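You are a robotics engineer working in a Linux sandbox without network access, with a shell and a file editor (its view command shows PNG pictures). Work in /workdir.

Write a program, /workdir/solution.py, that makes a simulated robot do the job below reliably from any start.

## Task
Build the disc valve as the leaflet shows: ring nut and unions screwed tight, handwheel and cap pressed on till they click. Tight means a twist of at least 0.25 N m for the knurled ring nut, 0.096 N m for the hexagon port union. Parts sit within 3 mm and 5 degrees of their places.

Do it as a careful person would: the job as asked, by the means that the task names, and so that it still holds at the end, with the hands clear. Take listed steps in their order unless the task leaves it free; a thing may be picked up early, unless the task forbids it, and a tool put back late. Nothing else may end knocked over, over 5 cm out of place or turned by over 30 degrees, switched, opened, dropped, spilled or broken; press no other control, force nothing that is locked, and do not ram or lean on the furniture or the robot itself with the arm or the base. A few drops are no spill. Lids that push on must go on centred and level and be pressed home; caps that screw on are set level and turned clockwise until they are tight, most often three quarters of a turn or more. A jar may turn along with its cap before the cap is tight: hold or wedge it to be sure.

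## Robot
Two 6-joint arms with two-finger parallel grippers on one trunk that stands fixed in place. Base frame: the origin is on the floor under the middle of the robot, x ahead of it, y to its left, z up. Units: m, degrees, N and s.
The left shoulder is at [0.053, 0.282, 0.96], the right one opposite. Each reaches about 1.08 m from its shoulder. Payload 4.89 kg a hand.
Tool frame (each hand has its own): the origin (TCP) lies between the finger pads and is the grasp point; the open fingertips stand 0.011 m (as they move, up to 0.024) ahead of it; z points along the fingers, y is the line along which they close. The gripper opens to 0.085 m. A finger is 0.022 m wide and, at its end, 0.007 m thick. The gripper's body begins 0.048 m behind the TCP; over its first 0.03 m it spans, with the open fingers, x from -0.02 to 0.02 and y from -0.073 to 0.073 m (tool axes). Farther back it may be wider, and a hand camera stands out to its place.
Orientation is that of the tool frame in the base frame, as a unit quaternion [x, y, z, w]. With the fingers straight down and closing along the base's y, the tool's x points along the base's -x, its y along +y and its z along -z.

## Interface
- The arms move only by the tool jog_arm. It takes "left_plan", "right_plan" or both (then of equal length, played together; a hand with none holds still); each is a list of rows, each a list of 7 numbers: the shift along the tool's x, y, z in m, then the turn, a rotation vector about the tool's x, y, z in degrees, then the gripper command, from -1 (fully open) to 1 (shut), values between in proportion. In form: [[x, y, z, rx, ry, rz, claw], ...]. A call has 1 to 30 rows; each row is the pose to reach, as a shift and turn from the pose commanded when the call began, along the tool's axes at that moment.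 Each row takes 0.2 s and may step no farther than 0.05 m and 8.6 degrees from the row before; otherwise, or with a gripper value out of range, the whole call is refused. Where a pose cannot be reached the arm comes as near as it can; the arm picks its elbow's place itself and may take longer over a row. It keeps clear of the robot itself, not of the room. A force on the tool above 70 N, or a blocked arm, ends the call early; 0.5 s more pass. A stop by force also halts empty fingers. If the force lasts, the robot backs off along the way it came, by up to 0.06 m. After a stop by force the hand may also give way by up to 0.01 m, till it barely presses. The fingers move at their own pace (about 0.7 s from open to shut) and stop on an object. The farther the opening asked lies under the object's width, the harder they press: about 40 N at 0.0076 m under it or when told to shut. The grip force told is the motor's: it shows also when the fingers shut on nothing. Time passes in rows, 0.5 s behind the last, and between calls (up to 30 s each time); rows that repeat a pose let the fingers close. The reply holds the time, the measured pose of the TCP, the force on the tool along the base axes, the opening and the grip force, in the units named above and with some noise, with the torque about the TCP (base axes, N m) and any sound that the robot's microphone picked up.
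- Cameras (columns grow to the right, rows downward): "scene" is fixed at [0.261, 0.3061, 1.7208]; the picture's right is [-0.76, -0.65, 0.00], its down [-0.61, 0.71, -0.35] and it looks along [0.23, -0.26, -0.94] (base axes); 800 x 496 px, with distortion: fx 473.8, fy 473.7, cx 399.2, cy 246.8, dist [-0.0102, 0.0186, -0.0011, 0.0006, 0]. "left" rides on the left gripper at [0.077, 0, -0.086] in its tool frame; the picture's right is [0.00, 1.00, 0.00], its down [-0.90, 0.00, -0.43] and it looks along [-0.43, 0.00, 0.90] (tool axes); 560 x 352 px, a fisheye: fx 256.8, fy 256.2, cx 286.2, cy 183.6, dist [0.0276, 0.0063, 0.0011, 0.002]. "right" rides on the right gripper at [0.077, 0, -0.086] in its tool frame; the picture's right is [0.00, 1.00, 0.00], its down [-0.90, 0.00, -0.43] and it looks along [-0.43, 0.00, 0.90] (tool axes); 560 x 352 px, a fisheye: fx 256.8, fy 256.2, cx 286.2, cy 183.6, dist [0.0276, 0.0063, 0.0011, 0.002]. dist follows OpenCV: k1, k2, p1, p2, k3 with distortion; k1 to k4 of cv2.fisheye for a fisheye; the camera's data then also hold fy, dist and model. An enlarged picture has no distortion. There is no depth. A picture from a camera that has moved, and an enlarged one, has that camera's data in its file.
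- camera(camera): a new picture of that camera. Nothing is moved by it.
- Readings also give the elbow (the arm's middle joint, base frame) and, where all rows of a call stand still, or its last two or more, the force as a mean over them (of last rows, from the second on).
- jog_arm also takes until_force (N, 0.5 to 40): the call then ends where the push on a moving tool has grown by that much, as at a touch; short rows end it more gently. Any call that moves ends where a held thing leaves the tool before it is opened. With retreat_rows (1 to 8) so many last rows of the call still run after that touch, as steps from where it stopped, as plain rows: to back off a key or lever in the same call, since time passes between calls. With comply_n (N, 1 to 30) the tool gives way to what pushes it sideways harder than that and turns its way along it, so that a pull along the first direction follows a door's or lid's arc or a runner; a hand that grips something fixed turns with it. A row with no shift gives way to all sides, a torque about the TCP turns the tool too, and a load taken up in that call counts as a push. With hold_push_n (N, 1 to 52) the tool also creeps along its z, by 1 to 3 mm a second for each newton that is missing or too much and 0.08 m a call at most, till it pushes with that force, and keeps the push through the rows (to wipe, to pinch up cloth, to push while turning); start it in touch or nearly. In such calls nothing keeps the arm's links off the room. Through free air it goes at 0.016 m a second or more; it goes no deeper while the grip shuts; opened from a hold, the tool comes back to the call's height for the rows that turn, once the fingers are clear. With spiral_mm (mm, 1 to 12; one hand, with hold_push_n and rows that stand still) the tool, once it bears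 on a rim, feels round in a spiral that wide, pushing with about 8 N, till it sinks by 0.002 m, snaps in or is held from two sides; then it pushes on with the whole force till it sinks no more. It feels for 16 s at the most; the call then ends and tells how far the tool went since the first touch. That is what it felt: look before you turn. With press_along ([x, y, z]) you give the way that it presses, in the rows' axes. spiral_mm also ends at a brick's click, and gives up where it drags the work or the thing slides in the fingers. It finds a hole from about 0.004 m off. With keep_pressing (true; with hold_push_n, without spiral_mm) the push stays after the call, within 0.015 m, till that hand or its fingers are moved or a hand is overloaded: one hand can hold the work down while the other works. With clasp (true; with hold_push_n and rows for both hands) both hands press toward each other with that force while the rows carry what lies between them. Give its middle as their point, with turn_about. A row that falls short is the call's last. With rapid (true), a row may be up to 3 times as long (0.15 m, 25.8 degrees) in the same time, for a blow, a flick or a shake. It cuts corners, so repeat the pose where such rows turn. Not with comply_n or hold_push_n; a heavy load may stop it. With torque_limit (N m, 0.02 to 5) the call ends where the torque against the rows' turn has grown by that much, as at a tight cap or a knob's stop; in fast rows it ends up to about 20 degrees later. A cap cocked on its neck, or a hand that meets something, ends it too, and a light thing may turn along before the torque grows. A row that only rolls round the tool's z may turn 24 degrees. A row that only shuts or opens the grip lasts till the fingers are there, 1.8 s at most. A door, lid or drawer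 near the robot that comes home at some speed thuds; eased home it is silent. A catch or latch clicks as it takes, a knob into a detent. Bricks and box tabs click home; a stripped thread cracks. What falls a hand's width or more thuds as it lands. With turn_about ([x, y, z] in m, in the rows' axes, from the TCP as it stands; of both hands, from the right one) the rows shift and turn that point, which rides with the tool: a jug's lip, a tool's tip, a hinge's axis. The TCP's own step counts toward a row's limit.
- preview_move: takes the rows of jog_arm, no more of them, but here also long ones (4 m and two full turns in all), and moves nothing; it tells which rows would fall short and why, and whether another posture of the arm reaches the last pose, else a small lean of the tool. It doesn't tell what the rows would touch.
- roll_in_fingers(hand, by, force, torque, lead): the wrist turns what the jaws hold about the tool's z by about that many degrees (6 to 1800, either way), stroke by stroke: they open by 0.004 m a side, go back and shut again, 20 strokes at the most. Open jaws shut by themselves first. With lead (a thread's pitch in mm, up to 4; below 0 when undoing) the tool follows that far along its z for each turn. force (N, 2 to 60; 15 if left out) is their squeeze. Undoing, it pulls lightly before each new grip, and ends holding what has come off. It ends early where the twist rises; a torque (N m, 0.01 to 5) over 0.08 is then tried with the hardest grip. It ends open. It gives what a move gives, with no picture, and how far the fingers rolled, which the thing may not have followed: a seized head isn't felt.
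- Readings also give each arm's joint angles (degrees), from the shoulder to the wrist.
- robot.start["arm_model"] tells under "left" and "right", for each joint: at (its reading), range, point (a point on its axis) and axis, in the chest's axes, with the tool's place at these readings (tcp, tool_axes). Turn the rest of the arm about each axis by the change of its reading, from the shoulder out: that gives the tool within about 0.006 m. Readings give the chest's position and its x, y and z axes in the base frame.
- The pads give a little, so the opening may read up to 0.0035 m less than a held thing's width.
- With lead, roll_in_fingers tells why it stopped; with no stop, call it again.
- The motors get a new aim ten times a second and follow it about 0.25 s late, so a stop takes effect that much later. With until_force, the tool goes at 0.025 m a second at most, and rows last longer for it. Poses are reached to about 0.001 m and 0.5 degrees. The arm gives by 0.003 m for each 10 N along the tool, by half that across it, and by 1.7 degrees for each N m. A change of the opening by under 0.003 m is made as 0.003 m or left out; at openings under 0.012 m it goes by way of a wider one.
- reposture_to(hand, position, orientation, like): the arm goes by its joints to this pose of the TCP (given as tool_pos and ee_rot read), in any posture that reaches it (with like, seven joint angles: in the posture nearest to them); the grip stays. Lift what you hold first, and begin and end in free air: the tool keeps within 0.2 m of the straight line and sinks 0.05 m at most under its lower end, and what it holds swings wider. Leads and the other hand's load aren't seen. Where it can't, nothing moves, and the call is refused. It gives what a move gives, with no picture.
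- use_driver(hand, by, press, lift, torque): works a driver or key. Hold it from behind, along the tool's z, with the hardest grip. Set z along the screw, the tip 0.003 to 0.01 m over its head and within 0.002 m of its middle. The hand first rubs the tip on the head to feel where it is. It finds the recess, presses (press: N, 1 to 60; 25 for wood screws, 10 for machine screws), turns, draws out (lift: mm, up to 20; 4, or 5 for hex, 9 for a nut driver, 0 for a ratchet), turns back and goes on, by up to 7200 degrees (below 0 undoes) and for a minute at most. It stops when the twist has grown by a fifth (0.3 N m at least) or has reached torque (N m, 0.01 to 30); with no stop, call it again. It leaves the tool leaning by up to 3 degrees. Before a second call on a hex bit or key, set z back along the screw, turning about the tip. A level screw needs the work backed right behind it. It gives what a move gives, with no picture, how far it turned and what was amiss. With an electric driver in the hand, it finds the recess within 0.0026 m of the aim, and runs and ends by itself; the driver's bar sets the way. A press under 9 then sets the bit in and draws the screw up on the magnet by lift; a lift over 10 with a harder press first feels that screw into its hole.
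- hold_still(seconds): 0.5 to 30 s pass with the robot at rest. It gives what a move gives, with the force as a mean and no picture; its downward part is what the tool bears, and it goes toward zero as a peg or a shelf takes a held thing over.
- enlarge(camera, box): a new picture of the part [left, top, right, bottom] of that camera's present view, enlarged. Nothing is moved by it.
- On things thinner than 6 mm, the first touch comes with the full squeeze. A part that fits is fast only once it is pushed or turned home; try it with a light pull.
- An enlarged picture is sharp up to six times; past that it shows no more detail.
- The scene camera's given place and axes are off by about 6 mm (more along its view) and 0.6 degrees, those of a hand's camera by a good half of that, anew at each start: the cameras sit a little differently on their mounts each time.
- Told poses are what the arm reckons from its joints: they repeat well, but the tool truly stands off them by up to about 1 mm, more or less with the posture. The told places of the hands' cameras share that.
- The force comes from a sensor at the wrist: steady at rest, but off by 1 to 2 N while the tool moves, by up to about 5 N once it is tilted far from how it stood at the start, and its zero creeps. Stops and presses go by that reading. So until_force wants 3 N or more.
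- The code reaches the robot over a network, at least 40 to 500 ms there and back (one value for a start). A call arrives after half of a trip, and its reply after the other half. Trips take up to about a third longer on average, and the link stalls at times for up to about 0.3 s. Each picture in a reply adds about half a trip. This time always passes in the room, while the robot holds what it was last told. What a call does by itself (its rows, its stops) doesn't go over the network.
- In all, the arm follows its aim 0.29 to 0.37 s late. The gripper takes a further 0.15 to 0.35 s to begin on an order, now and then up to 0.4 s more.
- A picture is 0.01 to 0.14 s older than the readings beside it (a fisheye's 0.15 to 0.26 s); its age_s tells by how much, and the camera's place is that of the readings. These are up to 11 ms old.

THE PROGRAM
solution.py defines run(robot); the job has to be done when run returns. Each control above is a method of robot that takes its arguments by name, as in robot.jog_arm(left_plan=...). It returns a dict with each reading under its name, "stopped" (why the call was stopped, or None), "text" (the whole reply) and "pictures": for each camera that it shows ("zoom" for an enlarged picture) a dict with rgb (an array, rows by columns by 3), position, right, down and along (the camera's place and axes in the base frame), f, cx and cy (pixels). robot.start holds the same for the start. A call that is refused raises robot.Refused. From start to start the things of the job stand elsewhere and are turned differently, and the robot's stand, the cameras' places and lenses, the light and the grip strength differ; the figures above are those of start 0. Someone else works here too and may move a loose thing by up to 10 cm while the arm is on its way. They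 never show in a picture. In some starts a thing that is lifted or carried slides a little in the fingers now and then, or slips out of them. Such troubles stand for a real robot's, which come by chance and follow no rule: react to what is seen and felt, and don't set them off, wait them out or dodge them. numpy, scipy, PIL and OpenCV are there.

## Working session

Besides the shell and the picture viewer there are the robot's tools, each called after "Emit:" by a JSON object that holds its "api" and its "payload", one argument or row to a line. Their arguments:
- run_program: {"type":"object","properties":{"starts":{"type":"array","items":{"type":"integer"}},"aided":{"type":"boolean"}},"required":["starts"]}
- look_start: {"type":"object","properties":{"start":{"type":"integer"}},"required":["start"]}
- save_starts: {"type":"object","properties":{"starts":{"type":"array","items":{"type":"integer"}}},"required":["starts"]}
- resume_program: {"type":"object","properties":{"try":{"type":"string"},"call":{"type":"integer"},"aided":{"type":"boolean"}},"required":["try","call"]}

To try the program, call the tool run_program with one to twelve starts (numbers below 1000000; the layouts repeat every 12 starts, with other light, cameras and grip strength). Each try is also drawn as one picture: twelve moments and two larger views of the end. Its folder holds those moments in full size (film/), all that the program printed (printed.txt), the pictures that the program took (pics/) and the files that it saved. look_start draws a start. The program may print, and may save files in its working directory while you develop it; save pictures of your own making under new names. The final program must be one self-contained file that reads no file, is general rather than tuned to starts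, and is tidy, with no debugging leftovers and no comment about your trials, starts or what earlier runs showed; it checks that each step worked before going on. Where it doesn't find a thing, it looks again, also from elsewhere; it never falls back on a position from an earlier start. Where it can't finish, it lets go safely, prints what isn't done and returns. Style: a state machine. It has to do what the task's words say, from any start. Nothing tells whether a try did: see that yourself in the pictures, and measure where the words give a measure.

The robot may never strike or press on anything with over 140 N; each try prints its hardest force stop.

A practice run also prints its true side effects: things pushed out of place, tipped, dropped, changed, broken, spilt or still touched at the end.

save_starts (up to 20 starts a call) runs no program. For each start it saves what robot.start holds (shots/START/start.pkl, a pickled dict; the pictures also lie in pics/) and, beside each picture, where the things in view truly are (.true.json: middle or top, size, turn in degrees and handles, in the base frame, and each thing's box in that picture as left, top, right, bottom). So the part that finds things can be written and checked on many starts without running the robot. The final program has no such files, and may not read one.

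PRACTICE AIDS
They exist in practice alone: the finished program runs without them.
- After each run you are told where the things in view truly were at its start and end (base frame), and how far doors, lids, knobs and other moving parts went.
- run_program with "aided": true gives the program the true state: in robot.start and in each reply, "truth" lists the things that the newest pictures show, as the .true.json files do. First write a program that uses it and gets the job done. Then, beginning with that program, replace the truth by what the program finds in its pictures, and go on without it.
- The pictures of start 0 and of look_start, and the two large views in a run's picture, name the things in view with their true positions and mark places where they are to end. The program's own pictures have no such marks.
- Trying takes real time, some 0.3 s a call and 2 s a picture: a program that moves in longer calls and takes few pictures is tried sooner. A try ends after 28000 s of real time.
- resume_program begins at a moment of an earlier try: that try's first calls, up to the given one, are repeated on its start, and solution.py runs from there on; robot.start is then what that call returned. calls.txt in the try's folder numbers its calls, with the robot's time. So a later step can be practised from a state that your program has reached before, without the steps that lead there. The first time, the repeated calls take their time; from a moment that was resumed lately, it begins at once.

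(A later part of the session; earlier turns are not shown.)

View /workdir/dev/a.png

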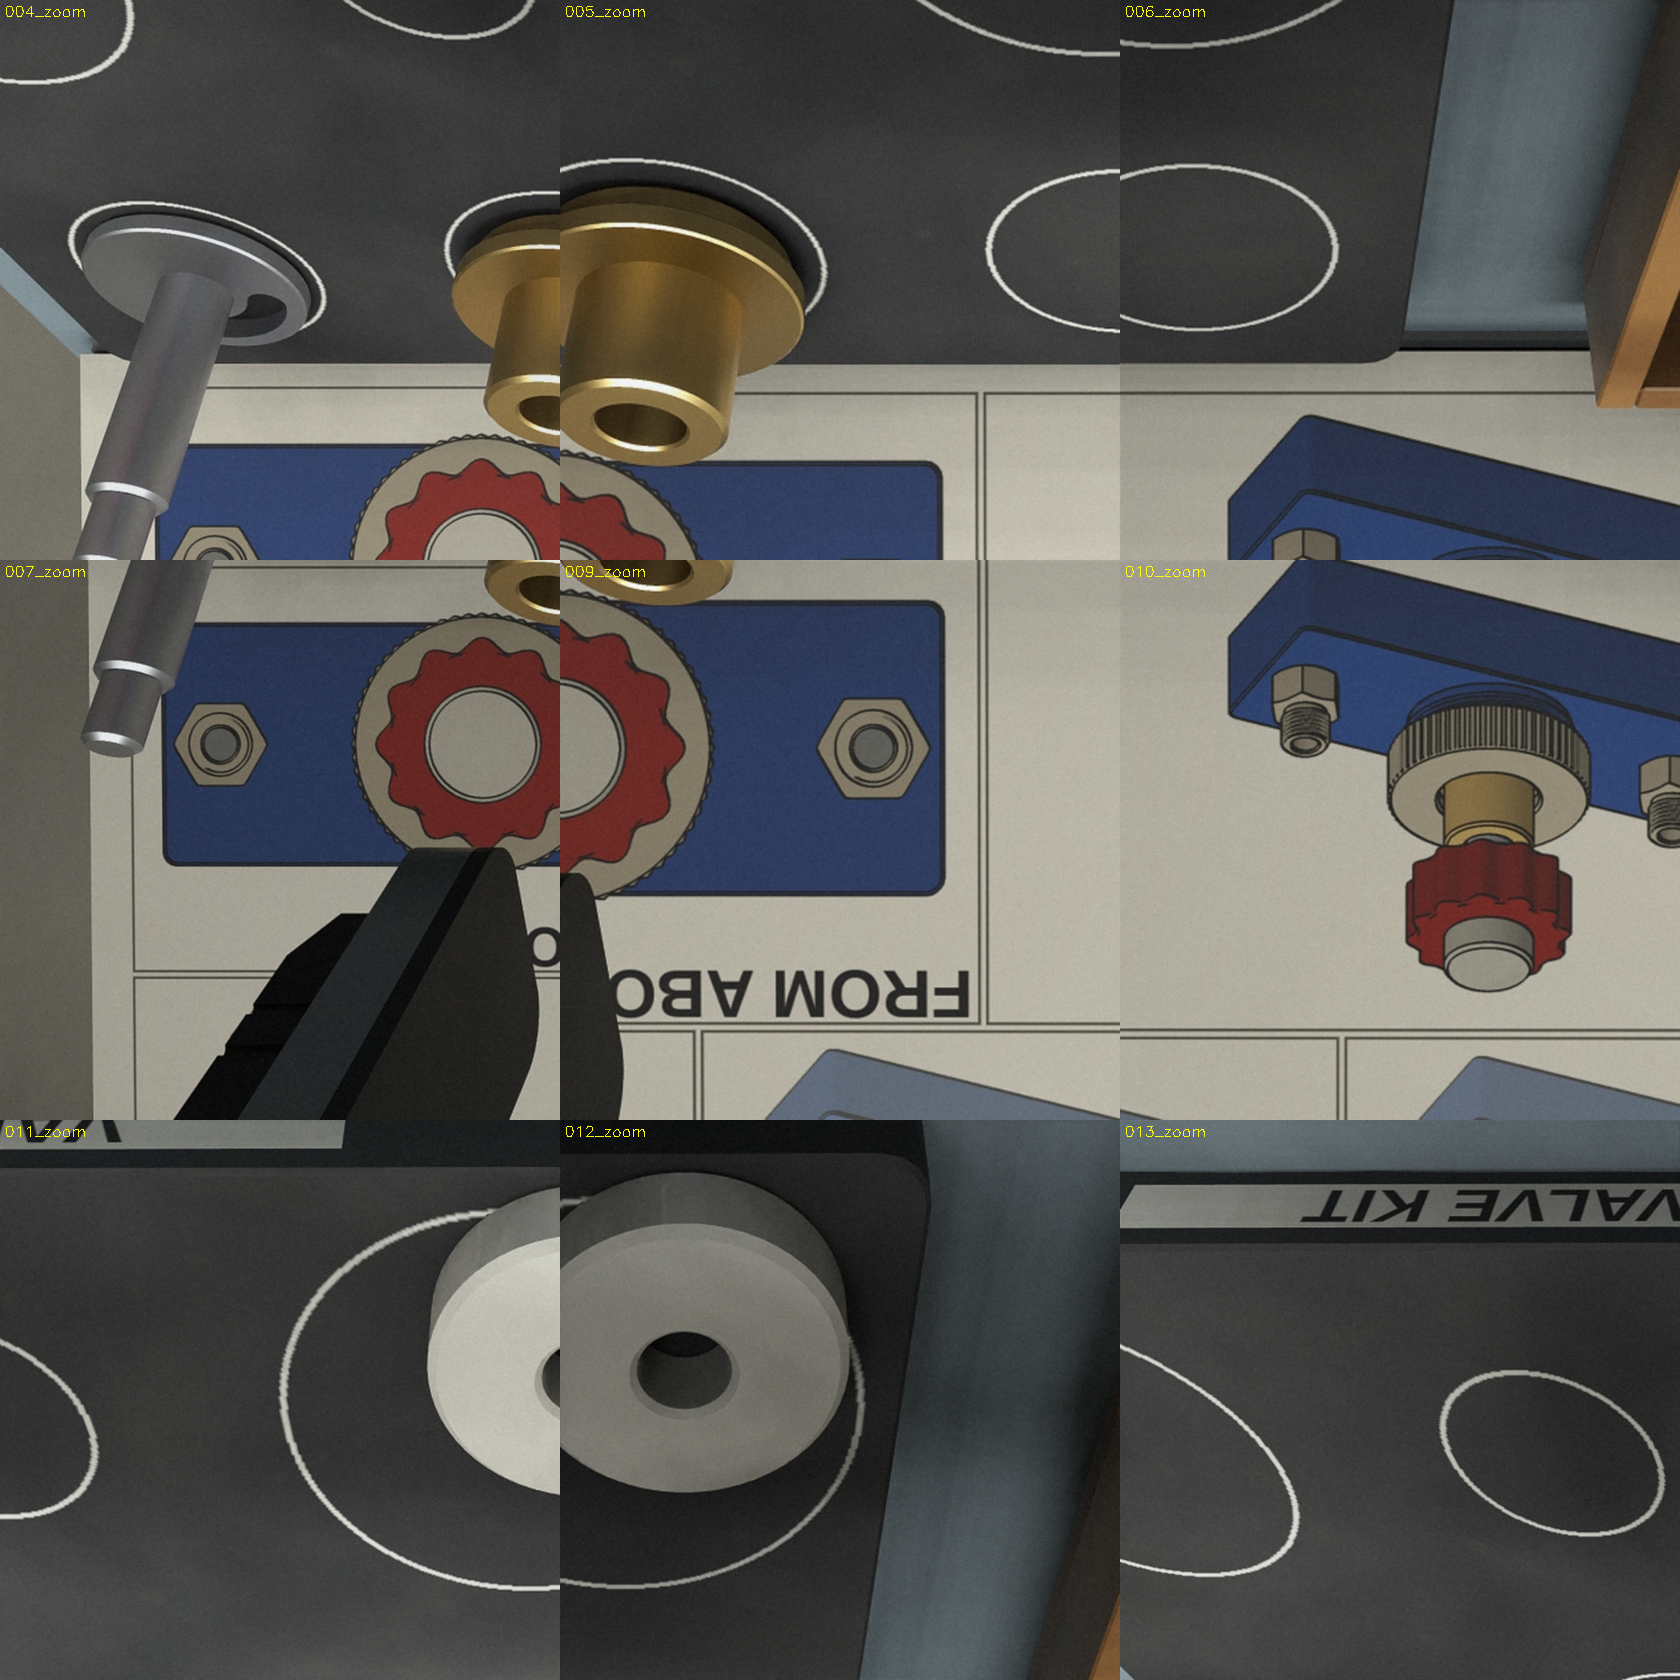

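View /workdir/dev/b.png

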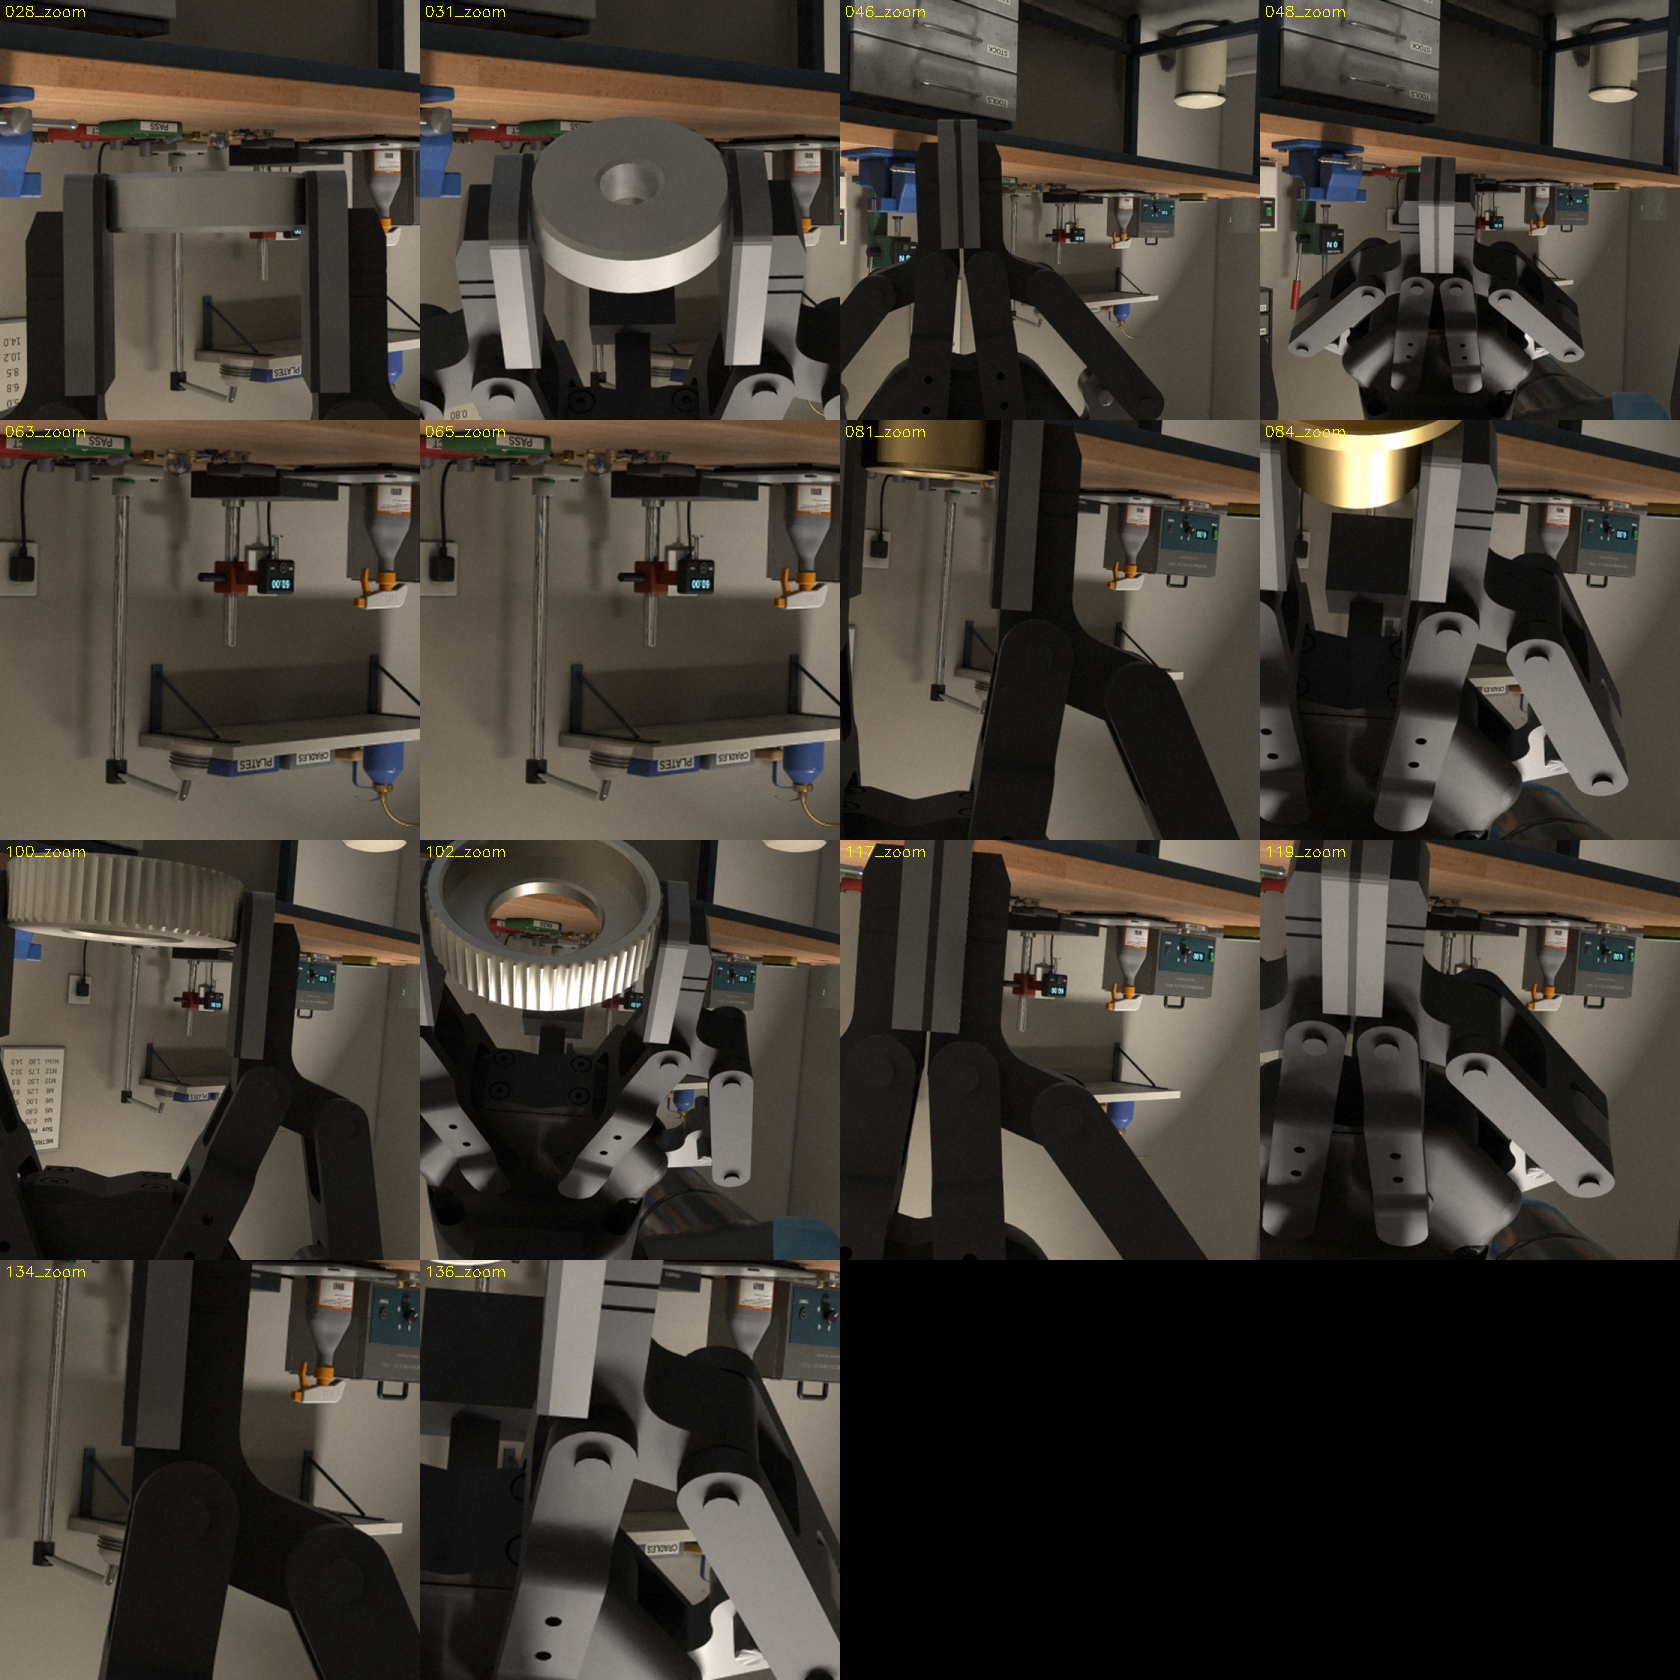

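View /workdir/runs/005_start0/film.png

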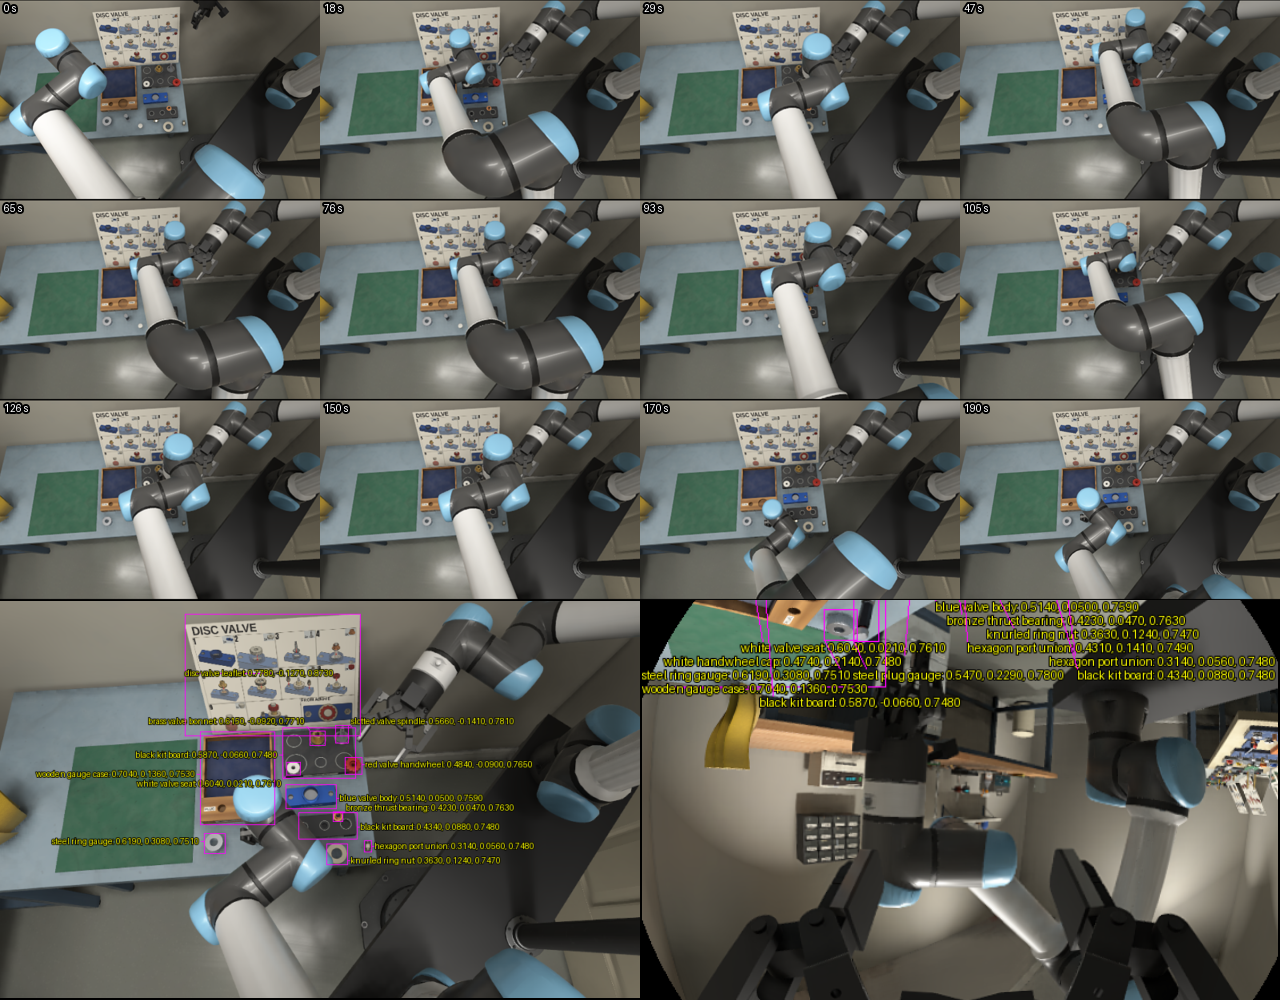

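```bash
cd /workdir
python3 - <<'EOF'
import pickle, numpy as np, glob
from scipy.spatial.transform import Rotation as Rot
np.set_printoptions(precision=4,suppress=True,linewidth=200)
for s in list(range(12))+[12,13]:
    d=pickle.load(open(f'shots/{s}/start.pkl','rb'))
    o=[]
    for h in ('left','right'):
        R=Rot.from_quat(d[h+'_ee_rot']).as_matrix(); p=np.array(d[h+'_tool_pos']); c=d['pictures'][h]
        o+=[R.T@(c['position']-p), R.T@c['along']]
    print(s,*o)
print(d['left_ee_rot'],type(d['left_ee_rot']))
EOF
cat runs/005_start0/calls.txt | head -30
```

```text
0 [ 0.0769 -0.0002 -0.0866] [-0.4306 -0.0007  0.9025] [ 0.0764  0.     -0.0873] [-0.4306 -0.0004  0.9025]
1 [ 0.076  -0.0005 -0.086 ] [-0.4311  0.0003  0.9024] [ 0.0767  0.0003 -0.0868] [-0.4312 -0.0007  0.9023]
2 [ 0.0767  0.0007 -0.0864] [-0.4324  0.0009  0.9017] [ 0.077  -0.0001 -0.0867] [-0.4314  0.0011  0.9021]
3 [ 0.0764  0.0002 -0.0862] [-0.4306  0.0001  0.9026] [ 0.077   0.0001 -0.0868] [-0.4308 -0.0002  0.9025]
4 [ 0.0767 -0.0005 -0.0863] [-0.4284 -0.0017  0.9036] [ 0.0765 -0.     -0.0868] [-0.4283 -0.0007  0.9036]
5 [ 0.0762  0.0004 -0.0866] [-0.429   0.0001  0.9033] [ 0.0769  0.0002 -0.087 ] [-0.4298  0.0005  0.9029]
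6 [ 0.0782 -0.0001 -0.0858] [-0.4296  0.0005  0.9031] [ 0.0766  0.     -0.087 ] [-0.4291  0.0005  0.9032]
7 [ 0.077   0.0004 -0.0862] [-0.431   0.0014  0.9023] [ 0.077  -0.0006 -0.087 ] [-0.4305  0.0021  0.9026]
8 [ 0.0768 -0.0004 -0.0864] [-0.4287 -0.0003  0.9035] [ 0.0768 -0.0003 -0.0869] [-0.4289 -0.0002  0.9034]
9 [ 0.0769 -0.0007 -0.0863] [-0.4296 -0.0003  0.9031] [ 0.0763  0.0001 -0.0866] [-0.4297 -0.0003  0.903 ]
10 [ 0.0771  0.0006 -0.0863] [-0.4297  0.0015  0.903 ] [ 0.0768 -0.0002 -0.0869] [-0.4293  0.0012  0.9032]
11 [ 0.0764  0.0002 -0.0862] [-0.4305  0.0005  0.9026] [ 0.0767  0.0004 -0.087 ] [-0.4302 -0.0005  0.9027]
12 [ 0.0771 -0.0005 -0.0863] [-0.4312  0.0007  0.9022] [ 0.0768  0.0002 -0.0868] [-0.4318  0.0001  0.902 ]
13 [ 0.0775 -0.0004 -0.0862] [-0.4301  0.0011  0.9028] [ 0.0764 -0.0003 -0.0869] [-0.4298  0.0011  0.903 ]
[0.0, 1.0, -0.001, 0.0] <class 'list'>
1 2.4 s jog_arm
2 3.8 s jog_arm
3 4.0 s camera
4 4.3 s enlarge
5 4.5 s enlarge
6 4.8 s enlarge
7 5.0 s enlarge
8 5.3 s enlarge
9 5.6 s enlarge
10 5.8 s enlarge
11 6.1 s enlarge
12 6.4 s enlarge
13 8.3 s jog_arm
14 11.6 s jog_arm
15 14.2 s jog_arm
16 15.9 s jog_arm
17 18.2 s jog_arm
18 23.3 s jog_arm
19 24.9 s jog_arm
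20 26.4 s jog_arm
21 28.9 s jog_arm
22 32.5 s jog_arm
23 32.7 s enlarge
24 35.2 s jog_arm
25 35.4 s enlarge
26 37.9 s jog_arm
27 39.2 s jog_arm
28 41.0 s jog_arm
29 42.3 s jog_arm
30 43.9 s jog_arm
```

Emit:
{"api": "look_start", "payload": {
  "start": 1
}}

```text
clock: 0.0
left_tool_pos: [0.6487, 0.2304, 1.033]
left_ee_rot: [0.0, 1.0, 0.0, 0.0]
left_contact_force: [0.0, 0.0, 0.0]
left_wrist_torque: [0.0, 0.0, 0.0]
left_opening: 0.0851
left_gripper_force: 0.1
left_joint angles: [5.4, 16.8, 0.0, 86.7, 103.6, 90.0, 5.4]
left_elbow: [0.1821, 0.402, 1.3669]
right_tool_pos: [0.6618, -0.2571, 1.0731]
right_ee_rot: [-0.001, 1.0, 0.0, 0.0]
right_contact_force: [0.0, 0.0, 0.0]
right_wrist_torque: [0.0, 0.0, 0.0]
right_opening: 0.0851
right_gripper_force: 0.0
right_joint angles: [2.7, 16.4, 0.0, 81.3, 97.7, 90.0, 2.7]
right_elbow: [0.18, -0.407, 1.368]
chest position: [-0.0001, -0.0003, 0.9599]
chest axes: [[1.0, 0.0004, 0.0], [-0.0004, 1.0, 0.0], [0.0, 0.0, 1.0]]
pictures: runs/006_start1/pics/000_scene.png, runs/006_start1/pics/000_right.png, runs/006_start1/pics/000_left.png
```

```bash
cd /workdir; mkdir -p src; cat > src/a_base.py <<'EOF'
"""Builds the disc valve of the leaflet with one hand and its camera."""
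import math

import cv2
import numpy as np
from scipy import ndimage
from scipy.spatial.transform import Rotation

MM = 0.001
UP = np.array([0.0, 0.0, 1.0])


class Trouble(Exception):
    """A step did not go as planned; the state machine decides what follows."""


# ---------------------------------------------------------------- geometry

def unit(v):
    v = np.asarray(v, float)
    return v / np.maximum(np.linalg.norm(v, axis=-1, keepdims=True), 1e-12)


def norm(v):
    return float(np.linalg.norm(v))


def angle(a, b):
    """Degrees between two directions."""
    return math.degrees(math.acos(np.clip(unit(a) @ unit(b), -1, 1)))


def heading(v):
    return math.degrees(math.atan2(v[1], v[0]))


def level(degrees):
    """The horizontal unit vector with this heading."""
    return np.array([math.cos(math.radians(degrees)), math.sin(math.radians(degrees)), 0.0])


def wrap(degrees, period=360.0):
    return (degrees + period / 2) % period - period / 2


def turn(axis, degrees):
    return Rotation.from_rotvec(unit(axis) * degrees, degrees=True).as_matrix()


def turn_onto(a, b):
    """The shortest rotation that takes direction a to direction b."""
    axis = np.cross(a, b)
    if norm(axis) < 1e-9:
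        axis = np.cross(a, [1.0, 0.3, 0.1])
    return turn(axis, angle(a, b))


def tool_axes(yaw, lean=0.0):
    """Fingers down and camera facing the heading yaw; a positive lean raises the fingers that way."""
    return turn(UP, yaw) @ turn([0, 1, 0], -lean) @ np.diag([-1.0, 1.0, -1.0])


class Pose:
    """A rigid frame: axes R (columns) and origin p."""

    def __init__(self, R=None, p=None):
        self.R = np.eye(3) if R is None else np.array(R, float)
        self.p = np.zeros(3) if p is None else np.array(p, float)

    def __matmul__(self, other):
        if isinstance(other, Pose):
            return Pose(self.R @ other.R, self.R @ other.p + self.p)
        return np.asarray(other, float) @ self.R.T + self.p

    @property
    def inv(self):
        return Pose(self.R.T, -self.R.T @ self.p)

    @property
    def z(self):
        return self.R[:, 2]

    def shifted(self, by):
        return Pose(self.R, self.p + by)

    def turned(self, R, about):
        return Pose(R @ self.R, about + R @ (self.p - about))

    def nudged(self, step):
        """Shifted by step[:3] and turned about its origin by the rotation vector step[3:] (radians)."""
        return Pose(Rotation.from_rotvec(step[3:]).as_matrix() @ self.R, self.p + step[:3])

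    def gap(self, other):
        """Distance and angle (degrees) to another pose."""
        return norm(other.p - self.p), math.degrees(Rotation.from_matrix(self.R.T @ other.R).magnitude())

    def line_to(self, other, step, step_degrees):
        """Poses on the straight way to another pose, that one included."""
        distance, degrees = self.gap(other)
        count = max(1, math.ceil(distance / step), math.ceil(degrees / step_degrees))
        spin = Rotation.from_matrix(self.R.T @ other.R).as_rotvec()
        shares = np.arange(1, count + 1) / count
        turns = Rotation.from_rotvec(np.outer(shares, spin)).as_matrix()
        return [Pose(self.R @ R, self.p + s * (other.p - self.p)) for s, R in zip(shares, turns)]

EOF
cat > src/b_kin.py <<'EOF'

# ---------------------------------------------------------------- the robot's shape

def signed_angle(a, b, axis):
    """Degrees from a to b about the axis; a and b are square to it."""
    return np.degrees(np.arctan2(np.sum(np.cross(a, b) * axis, -1), np.sum(a * b, -1)))


class Linkage:
    """Closed-form inverse kinematics of one arm, in the posture that it has at the start."""

    def __init__(self, start, side):
        model = start["arm_model"][side]
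        used = [k for k, axis in enumerate(model["axis"]) if norm(axis) > 0.5]
        chest = Pose(np.array(start["chest axes"]).T, start["chest position"])
        self.used = used
        self.home = np.array(model["at"])[used]
        self.limits = np.array(model["range"])[used]
        self.axes = unit(np.array(model["axis"])[used] @ chest.R.T)
        self.points = chest @ np.array(model["point"])[used]
        tool = chest @ Pose(np.array(model["tool_axes"]).T, model["tcp"])
        a, p = self.axes, self.points
        wrist = p[5] + a[5] * ((p[4] - p[5]) @ a[5])
        self.tool_length = (tool.p - wrist) @ tool.z
        self.roll_sign = np.sign(a[5] @ tool.z)
        self.roll_home = signed_angle(a[4], tool.R[:, 0], a[5])
        self.wrist_link = (wrist - p[4]) @ a[4]
        self.wrist_sign = np.sign(a[4] @ np.cross(a[1], tool.z))
        self.bend_home = signed_angle(a[1], tool.z, a[4])
        self.offsets = (p[[1, 2, 4]] - p[0]) @ a[1]
        flat = lambda v: v - a[1] * (v @ a[1])
        self.upper, self.fore = flat(p[2] - p[1]), flat(p[3] - p[2])

    def solve(self, poses):
        """Joint angles, margin to the limits (degrees; below 0: out of reach) and link spheres."""
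        a, base = self.axes, self.points[0]
        tcp, R = np.array([q.p for q in poses]), np.array([q.R for q in poses])
        z = R[:, :, 2]
        wrist = tcp - self.tool_length * z
        radial = np.hypot(*(wrist - base)[:, :2].T)
        bearing = (np.arctan2(*(wrist - base)[:, 1::-1].T)
                   - np.arcsin(np.clip(self.offsets[2] / radial, -1, 1)))
        ahead = np.stack([np.cos(bearing), np.sin(bearing), 0 * bearing], 1)
        side = np.cross(UP, ahead)
        fifth = self.wrist_sign * unit(np.cross(side, z))
        knuckle = wrist - self.wrist_link * fifth
        x, height = np.sum((knuckle - base) * ahead, 1), (knuckle - base)[:, 2]
        span, l1, l2 = np.hypot(x, height), norm(self.upper), norm(self.fore)
        spread = np.arccos(np.clip((span ** 2 + l1 ** 2 - l2 ** 2) / (2 * span * l1), -1, 1))
        fold = np.arccos(np.clip((span ** 2 - l1 ** 2 - l2 ** 2) / (2 * l1 * l2), -1, 1))
        pitch = np.arctan2(x, height) - spread
        along = lambda t: np.sin(t)[:, None] * ahead + np.cos(t)[:, None] * UP
        upper, fore = l1 * along(pitch), l2 * along(pitch + fold)
        flip = np.sign(a[3] @ a[1])
        change = np.stack([
            signed_angle(a[1], side, a[0]),
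            signed_angle(UP, upper, side) - signed_angle(UP, self.upper, a[1]),
            np.degrees(fold) - signed_angle(self.upper, self.fore, a[1]),
            flip * (signed_angle(fore, fifth, side) - signed_angle(self.fore, a[4], a[1])),
            signed_angle(side, z, fifth) - self.bend_home,
            signed_angle(fifth, R[:, :, 0], self.roll_sign * z) - self.roll_home], 1)
        middle = self.limits.mean(1)
        joints = middle + wrap(self.home + change - middle)
        margin = np.minimum(joints - self.limits[:, 0], self.limits[:, 1] - joints).min(1)
        straight = np.degrees(np.arcsin(np.clip(np.linalg.norm(np.cross(side, z), axis=1), 0, 1)))
        margin = np.minimum.reduce([margin, straight - 12, np.degrees(fold) - 15,
                                    500 * (radial - abs(self.offsets[2]) - 0.05)])
        shoulder = base + self.offsets[0] * side
        elbow = base + self.offsets[1] * side + upper
        outward = -np.sign(self.offsets[2]) * side
        links = [(shoulder, shoulder + upper, 0.062, 8), (shoulder + upper, elbow, 0.068, 3),
                 (elbow, elbow + fore, 0.048, 10), (elbow + fore + 0.02 * outward, knuckle, 0.05, 4),
                 (knuckle - 0.02 * np.sign(self.wrist_link) * fifth, wrist, 0.05, 4),
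                 (wrist - 0.02 * z, wrist + 0.07 * z, 0.046, 4)]
        centres = np.stack([p + s * (q - p) for p, q, _, n in links for s in np.linspace(0, 1, n)], 1)
        radii = np.concatenate([[r] * n for _, _, r, n in links])
        return joints, margin, centres, radii


def tip_reach(opening):
    """How far the fingertips stand ahead of the TCP at this opening."""
    return math.sqrt(0.0575 ** 2 - (opening / 2 - 0.0055) ** 2) - 0.033

EOF
cat > dev/t1.py <<'EOF'
exec(open('src/a_base.py').read()+open('src/b_kin.py').read())
import pickle
np.set_printoptions(precision=3,suppress=True,linewidth=200)
d=pickle.load(open('shots/0/start.pkl','rb'))
K=Linkage(d,'left'); 
print(K.solve([Pose(Rotation.from_quat([0.382, 0.924, 0.004, 0.0]).as_matrix(),[0.4998, 0.0997, 1.0005])])[:2], '[22.0, 8.2, 102.5, 110.7, 90.3, -23.0]')
K=Linkage(d,'right')
print(K.solve([Pose(tool_axes(90,64.5),[0.4193, -0.0586, 1.0324])])[:2], '[1.5, -5.1, 134.6, 131.6, 25.7, -87.3]')
print(K.tool_length,K.offsets,K.wrist_link)
EOF
python3 dev/t1.py
```

```text
(array([[ 22.02 ,   8.23 , 102.407, 110.636,  90.459, -22.903]]), array([61.593])) [22.0, 8.2, 102.5, 110.7, 90.3, -23.0]
(array([[  1.422,  -5.061, 135.054, 132.959,  25.544, -86.71 ]]), array([13.537])) [1.5, -5.1, 134.6, 131.6, 25.7, -87.3]
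0.24206966999999996 [0.138 0.007 0.134] -0.0999375409294884
```

```bash
cd /workdir; cat > dev/h0.py <<'EOF'

import pickle, time
np.set_printoptions(precision=4,suppress=True,linewidth=200)
CAM=np.array([0.077,0,-0.0865]); _a=math.atan2(0.4302,0.9027)
MOUNT=Pose(np.array([[0,1,0],[-math.cos(_a),0,-math.sin(_a)],[-math.sin(_a),0,math.cos(_a)]]).T,CAM)
SHOTS=[]
class H:
    def __init__(s,robot,side):
        s.robot=robot;s.side=side;s.claw=-1.0;s.sync(robot.start);s.aim=s.pose;s.K=Linkage(robot.start,side) if 'arm_model' in robot.start else None
    def sync(s,r):
        s.r=r;s.pose=Pose(Rotation.from_quat(r[s.side+'_ee_rot']).as_matrix(),r[s.side+'_tool_pos'])
    def go(s,goal,step=0.045,ang=8,hold=0,base=None,**kw):
        b=base or s.aim
        path=b.line_to(goal,step,ang); path+=[path[-1]]*hold
        while path:
            part,path=path[:30],path[30:]
            rows=[[*map(float,(b.inv@q).p),*map(float,Rotation.from_matrix((b.inv@q).R).as_rotvec(degrees=True)),float(s.claw)] for q in part]
            r=s.robot.jog_arm(**{s.side+'_plan':rows},**kw); s.sync(r); b=s.aim=part[-1]
            if r['stopped'] or kw.get('hold_push_n'): s.aim=s.pose; break
        return r
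    def grip(s,w):
        s.claw=float(np.clip(1-2*w/0.085,-1,1))
        r=s.robot.jog_arm(**{s.side+'_plan':[[0,0,0,0,0,0,s.claw]]}); s.sync(r); return r
    def zoom(s,P,rad,tag=None):
        st=s.robot.start['pictures'].get(s.side) or dict(f=256.8,fy=256.2,cx=286.2,cy=183.6,dist=[0.0276,0.0063,0.0011,0.002])
        x,y,z=(s.pose@MOUNT).inv@np.array(P); r=math.hypot(x,y); th=math.atan2(r,z); k=st['dist']
        td=th*(1+k[0]*th**2+k[1]*th**4+k[2]*th**6+k[3]*th**8)
        u,v=st['f']*x*td/r+st['cx'],st['fy']*y*td/r+st['cy']; h=rad/math.sqrt(x*x+y*y+z*z)*257
        box=[int(round(np.clip(b,0,m))) for b,m in zip((u-h,v-h,u+h,v+h),(560,352,560,352))]
        r=s.robot.enlarge(camera=s.side,box=box); s.sync(r)
        SHOTS.append(dict(tag=tag,box=box,side=s.side,tool=(s.pose.R,s.pose.p),aim=(s.aim.R,s.aim.p),opening=r[s.side+'_opening'],P=np.array(P),**r['pictures']['zoom']))
        return r
    def brief(s):
        r,side=s.r,s.side
        return f"t={r['clock']} p={r[side+'_tool_pos']} F={r[side+'_contact_force']} T={r[side+'_wrist_torque']} w={r[side+'_opening']} g={r[side+'_gripper_force']} stop={r['stopped']}"
def dump():
    pickle.dump(SHOTS,open('shots.pkl','wb'))
def truth(r):
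    T={}
    for t in r['truth']: T.setdefault(t['name'],[]).append(t)
    return T
def viewpose(c,yaw,lean,dist,off=0):
    R=tool_axes(yaw,lean); cam=Pose(R)@MOUNT
    d=cam.R@np.array([0,-math.sin(math.radians(off)),math.cos(math.radians(off))])
    return Pose(R,np.array(c)-d*dist-cam.p)
EOF
cat > dev/e3.py <<'EOF'
def run(robot):
    t0=time.time()
    L=H(robot,'left'); Rr=H(robot,'right'); T=truth(robot.start)
    Rr.go(Pose(tool_axes(0),[0.35,-0.6,1.1]))
    c=np.array(T['blue valve body'][0]['centre'])
    L.go(Pose(tool_axes(-45),c+[0,0,0.2]))
    for yaw,lean,d in [(-45,0,.17),(15,0,.17),(75,0,.17),(135,0,.17),(-105,0,.17),(-160,0,.17),(-45,20,.17),(-45,-25,.2),(45,20,.19),(-45,0,.27),(-135,25,.2)]:
        q=viewpose(c,yaw,lean,d); print(yaw,lean,L.K.solve([q])[:2])
        L.go(q,hold=2); print((L.aim.inv@L.pose).p*1000,Rotation.from_matrix((L.aim.inv@L.pose).R).as_rotvec(degrees=True),L.r['left_joint angles'])
        L.zoom(c,0.075,'body')
        if lean or yaw==-45: L.zoom(c+[0,0,0.015],0.03,'collar')
    for name,k,tag in [('white valve seat',0,'seat'),('slotted valve spindle',0,'spindle'),('bronze thrust bearing',0,'bearing'),('brass valve bonnet',0,'bonnet'),('knurled ring nut',0,'nut'),('hexagon port union',1,'union'),('red valve handwheel',0,'wheel'),('white handwheel cap',0,'cap')]:
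        t=T[name][k]; c=np.array(t['centre'])
        for yaw,lean in [(-45,-10),(-45,30),(-100,10),(10,10)]:
            q=viewpose(c,yaw,lean,0.17 if tag!='spindle' else 0.2)
            L.go(Pose(L.aim.R,[*L.aim.p[:2],0.87])) if yaw==-45 and lean==-10 and L.aim.p[2]<0.87 else 0
            L.go(q,hold=2); print(tag,(L.aim.inv@L.pose).p*1000,Rotation.from_matrix((L.aim.inv@L.pose).R).as_rotvec(degrees=True),L.r['stopped'])
            L.zoom(c,max(t['size'])*0.5+0.009,tag)
        L.go(Pose(tool_axes(-45),[*L.aim.p[:2],0.88]))
    print(time.time()-t0)
    # leaflet
    L.go(Pose(tool_axes(-45,40),[0.6,0.05,0.97]))
    L.go(Pose(tool_axes(-45,60),[0.64,-0.06,0.92]),hold=2)
    robot.camera(camera='left')
    for P in ([0.725,-0.165,0.87],[0.77,-0.125,0.87]):
        L.zoom(P,0.045,'leaflet')
    L.go(Pose(tool_axes(-45),[0.5,0.1,1.0]))
    spot=np.array([0.40,0.10,1.02])
    qr=viewpose(spot,90,64.5,0.33)
    Rr.go(Pose(tool_axes(90),[0.40,-0.5,1.1])); park=Pose(qr.R,qr.p+[0,-0.35,0.03]); Rr.go(park)
    L.go(Pose(tool_axes(0),spot),hold=1); Rr.go(qr,hold=2); Rr.zoom(spot+[0,0,0.09],0.16,'hand')
    L.go(Pose(tool_axes(-90),spot),hold=2); Rr.zoom(spot+[0,0,0.09],0.16,'hand'); Rr.go(park)
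    for name,zg,tag in [('slotted valve spindle',0.815,'spindle'),('bronze thrust bearing',0.784,'bearing'),('brass valve bonnet',0.796,'bonnet'),('knurled ring nut',0.766,'nut'),('red valve handwheel',0.787,'wheel'),('white handwheel cap',0.770,'cap')]:
        t=T[name][-1]; c=np.array(t['centre']); R=tool_axes(-45)
        L.go(Pose(R,[c[0],c[1],0.9]))
        L.grip(min(0.085,t['size'][0]+0.015))
        L.go(Pose(R,[c[0],c[1],zg]))
        L.grip(0); print(name,L.brief())
        L.go(Pose(R,[c[0],c[1],0.9]),hold=2)
        h=zg-c[2]; rad=max(t['size'])*0.5+0.009
        L.zoom(L.pose@[0,0,h],rad,'held_'+tag)
        L.go(Pose(tool_axes(-90),spot+[0,0,h]),hold=2); Rr.go(qr,hold=2)
        Rr.zoom(spot,rad,'side_'+tag)
        for lean in (30,65):
            Rt=tool_axes(-90,lean)
            L.go(Pose(Rt,spot-Rt[:,2]*h),hold=2); Rr.zoom(spot,rad,'side_'+tag)
        Rr.go(park)
        L.go(Pose(R,[c[0],c[1],0.9]))
        L.go(Pose(R,[c[0],c[1],zg+0.0005])); print(L.brief())
        L.grip(min(0.085,t['size'][0]+0.015))
        L.go(Pose(R,[c[0],c[1],0.9]))
    dump(); print(time.time()-t0)
EOF
cat src/a_base.py src/b_kin.py dev/h0.py dev/e3.py > solution.py
```

```text
(no output)
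```

Emit:
{"api": "run_program", "payload": {
  "starts": [0],
  "aided": true
}}

```text
start 0: the program crashed; ended at 7 s after 4 calls; force stops 0; side effects: none; picture: runs/007_start0/film.png
truly, at the start (base frame, m): blue valve body middle [0.514, 0.05, 0.759], turned -134.0 degrees; white valve seat middle [0.604, 0.021, 0.761], turned 126.0 degrees; slotted valve spindle middle [0.566, -0.141, 0.781], turned -24.0 degrees; bronze thrust bearing middle [0.423, 0.047, 0.763], turned -79.0 degrees; brass valve bonnet middle [0.614, -0.093, 0.771], turned 148.0 degrees; knurled ring nut middle [0.363, 0.124, 0.747], turned 145.0 degrees; hexagon port union middle [0.431, 0.141, 0.749], turned 135.0 degrees; hexagon port union middle [0.314, 0.056, 0.748], turned 37.0 degrees; red valve handwheel middle [0.484, -0.091, 0.765], turned 135.0 degrees; white handwheel cap middle [0.474, 0.213, 0.748], turned 29.0 degrees; steel plug gauge middle [0.547, 0.229, 0.78], turned 169.0 degrees; steel ring gauge middle [0.619, 0.308, 0.751], turned -121.0 degrees; wooden gauge case middle [0.704, 0.136, 0.753], turned -135.0 degrees; disc valve leaflet middle [0.778, -0.127, 0.873], turned -135.0 degrees; black kit board middle [0.587, -0.066, 0.748], turned -135.0 degrees; black kit board middle [0.434, 0.088, 0.748], turned -135.0 degrees
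truly, at the end (base frame, m): blue valve body middle [0.514, 0.05, 0.759], turned -134.0 degrees; white valve seat middle [0.604, 0.021, 0.761], turned 126.0 degrees; slotted valve spindle middle [0.566, -0.141, 0.781], turned -24.0 degrees; bronze thrust bearing middle [0.423, 0.047, 0.763], turned -79.0 degrees; brass valve bonnet middle [0.614, -0.093, 0.771], turned 148.0 degrees; knurled ring nut middle [0.363, 0.124, 0.747], turned 145.0 degrees; hexagon port union middle [0.431, 0.141, 0.749], turned 135.0 degrees; hexagon port union middle [0.314, 0.056, 0.748], turned 37.0 degrees; red valve handwheel middle [0.484, -0.091, 0.765], turned 135.0 degrees; white handwheel cap middle [0.474, 0.213, 0.748], turned 29.0 degrees; black kit board middle [0.434, 0.088, 0.748], turned -135.0 degrees; black kit board middle [0.587, -0.066, 0.748], turned -135.0 degrees; steel plug gauge middle [0.547, 0.229, 0.78], turned 169.0 degrees; wooden gauge case middle [0.704, 0.136, 0.753], turned -135.0 degrees; steel ring gauge middle [0.619, 0.308, 0.751], turned -121.0 degrees; disc valve leaflet middle [0.778, -0.127, 0.873], turned -135.0 degrees
-45 0 (array([[ 26.0814,  26.7435, 107.1055, 133.8448,  90.0003, -18.9186]]), array([56.8945]))
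[ 0.1161  0.2121 -0.2363] [-0.1058  0.0438 -0.2273] [26.1, 26.7, 0.0, 107.0, 133.7, 90.1, -18.7]
Traceback (most recent call last):
  File "solution.py", line 243, in run
    L.zoom(c,0.075,'body')
    ~~~~~~^^^^^^^^^^^^^^^^
  File "solution.py", line 218, in zoom
    r=s.robot.enlarge(camera=s.side,box=box); s.sync(r)
                                              ~~~~~~^^^
  File "solution.py", line 199, in sync
    s.r=r;s.pose=Pose(Rotation.from_quat(r[s.side+'_ee_rot']).as_matrix(),r[s.side+'_tool_pos'])
                                         ~^^^^^^^^^^^^^^^^^^
KeyError: 'left_ee_rot'
```

```bash
cd /workdir; sed -i "s/r=s.robot.enlarge(camera=s.side,box=box); s.sync(r)/r=s.robot.enlarge(camera=s.side,box=box)/; s/opening=r\[s.side+'_opening'\]/opening=s.r[s.side+'_opening']/" dev/h0.py; cat src/a_base.py src/b_kin.py dev/h0.py dev/e3.py > solution.py
```

```text
(no output)
```

Emit:
{"api": "run_program", "payload": {
  "starts": [0],
  "aided": true
}}

```text
start 0: the program crashed; ended at 51 s after 39 calls; force stops 0; side effects: none; picture: runs/008_start0/film.png
truly, at the start (base frame, m): blue valve body middle [0.514, 0.05, 0.759], turned -134.0 degrees; white valve seat middle [0.604, 0.021, 0.761], turned 126.0 degrees; slotted valve spindle middle [0.566, -0.141, 0.781], turned -24.0 degrees; bronze thrust bearing middle [0.423, 0.047, 0.763], turned -79.0 degrees; brass valve bonnet middle [0.614, -0.093, 0.771], turned 148.0 degrees; knurled ring nut middle [0.363, 0.124, 0.747], turned 145.0 degrees; hexagon port union middle [0.431, 0.141, 0.749], turned 135.0 degrees; hexagon port union middle [0.314, 0.056, 0.748], turned 37.0 degrees; red valve handwheel middle [0.484, -0.091, 0.765], turned 135.0 degrees; white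 handwheel cap middle [0.474, 0.213, 0.748], turned 29.0 degrees; steel plug gauge middle [0.547, 0.229, 0.78], turned 169.0 degrees; steel ring gauge middle [0.619, 0.308, 0.751], turned -121.0 degrees; wooden gauge case middle [0.704, 0.136, 0.753], turned -135.0 degrees; disc valve leaflet middle [0.778, -0.127, 0.873], turned -135.0 degrees; black kit board middle [0.587, -0.066, 0.748], turned -135.0 degrees; black kit board middle [0.434, 0.088, 0.748], turned -135.0 degrees
truly, at the end (base frame, m): blue valve body middle [0.514, 0.05, 0.759], turned -134.0 degrees; white valve seat middle [0.604, 0.021, 0.761], turned 126.0 degrees; slotted valve spindle middle [0.566, -0.141, 0.781], turned -24.0 degrees; bronze thrust bearing middle [0.423, 0.047, 0.763], turned -80.0 degrees; brass valve bonnet middle [0.614, -0.093, 0.771], turned 148.0 degrees; knurled ring nut middle [0.363, 0.124, 0.747], turned 145.0 degrees; hexagon port union middle [0.426, 0.136, 0.748], turned 124.0 degrees; hexagon port union middle [0.314, 0.056, 0.748], turned 37.0 degrees; red valve handwheel middle [0.484, -0.091, 0.765], turned 135.0 degrees; white handwheel cap middle [0.489, 0.229, 0.748], turned 37.0 degrees; steel plug gauge middle [0.547, 0.229, 0.78], turned 169.0 degrees; black kit board middle [0.434, 0.088, 0.748], turned -135.0 degrees; steel ring gauge middle [0.619, 0.308, 0.751], turned -121.0 degrees; wooden gauge case middle [0.704, 0.136, 0.753], turned -135.0 degrees; black kit board middle [0.587, -0.066, 0.748], turned -135.0 degrees; disc valve leaflet middle [0.778, -0.127, 0.873], turned -135.0 degrees
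2]))
[ 0.399  -0.0707 -0.2363] [-0.2117  0.0877 -0.2273] [25.7, 25.9, 0.0, 108.4, 134.4, 89.8, 160.9]
-105 0 (array([[ 26.336 ,  26.5084, 107.4992, 134.0033,  90.0003, -78.664 ]]), array([56.5008]))
[ 6.1732 -2.5858 -0.3363] [ -0.2102  -0.1613 105.2688] [25.7, 25.9, 0.0, 108.4, 134.4, 89.8, 175.4]
-160 0 (array([[  26.2358,   26.1362,  108.1206,  134.2526,   90.0003, -133.7642]]), array([41.2358]))
[ 6.7188 -4.9203 -0.5363] [ -0.2378  -0.1764 105.2178] [25.3, 26.0, 0.0, 108.2, 134.1, 89.8, 120.1]
-45 20 (array([[ 21.8921,  22.6734, 125.5383, 166.7165,  82.2864, -21.8492]]), array([38.4617]))
[-19.3076  14.6371   5.1616] [ 40.8695  -6.3298 155.346 ] [22.4, 29.7, 0.0, 99.6, 118.4, 84.7, 175.1]
-45 -25 (array([[ 29.522 ,  39.0474,  78.5714,  93.4155,  96.4757, -14.0884]]), array([63.5444]))
[41.6124  9.6874 37.4507] [-47.8937 -13.0055 155.0208] [21.1, 21.5, 0.0, 118.2, 147.4, 82.8, 175.5]
45 20 (array([[ 37.3534,  27.1394, 108.1033, 138.0108, 109.815 ,  81.869 ]]), array([55.8967]))
[-39.6729  21.5668  20.2604] [ -15.8146   25.332  -108.5385] [21.0, 21.6, 0.0, 118.0, 147.2, 82.8, 175.4]
-45 0 (array([[ 24.5783,  13.854 , 109.3049, 123.1546,  90.0003, -20.4217]]), array([54.6951]))
[ 35.5837 -40.8001  26.3364] [  25.2293  -21.8813 -107.7013] [24.2, 8.3, 0.0, 137.7, 173.7, 83.1, 91.1]
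-135 25 (array([[  12.713 ,   28.7457,  100.6385,  115.3935,   69.0672, -124.8833]]), array([50.1167]))
[-39.2474 -90.2268  67.0845] [-65.4747 -25.1841 -87.9378] [19.2, 49.2, 0.0, 147.1, 248.9, 80.1, 0.7]
seat [198.5089  36.8403  87.3735] [  43.4984  -22.0848 -101.5043] None
seat [151.4215  -5.7983 -34.972 ] [ -32.0974  -22.3396 -105.7139] None
seat [ 124.1395 -150.0405   30.7275] [ -22.3362  -33.348  -105.1974] None
seat [ 87.9988 162.6275  31.5152] [  13.3196    7.7871 -111.268 ] None
Traceback (most recent call last):
  File "solution.py", line 251, in run
    L.zoom(c,max(t['size'])*0.5+0.009,tag)
    ~~~~~~^^^^^^^^^^^^^^^^^^^^^^^^^^^^^^^^
  File "solution.py", line 218, in zoom
    r=s.robot.enlarge(camera=s.side,box=box)
Refused: the box must be [left, top, right, bottom]
```

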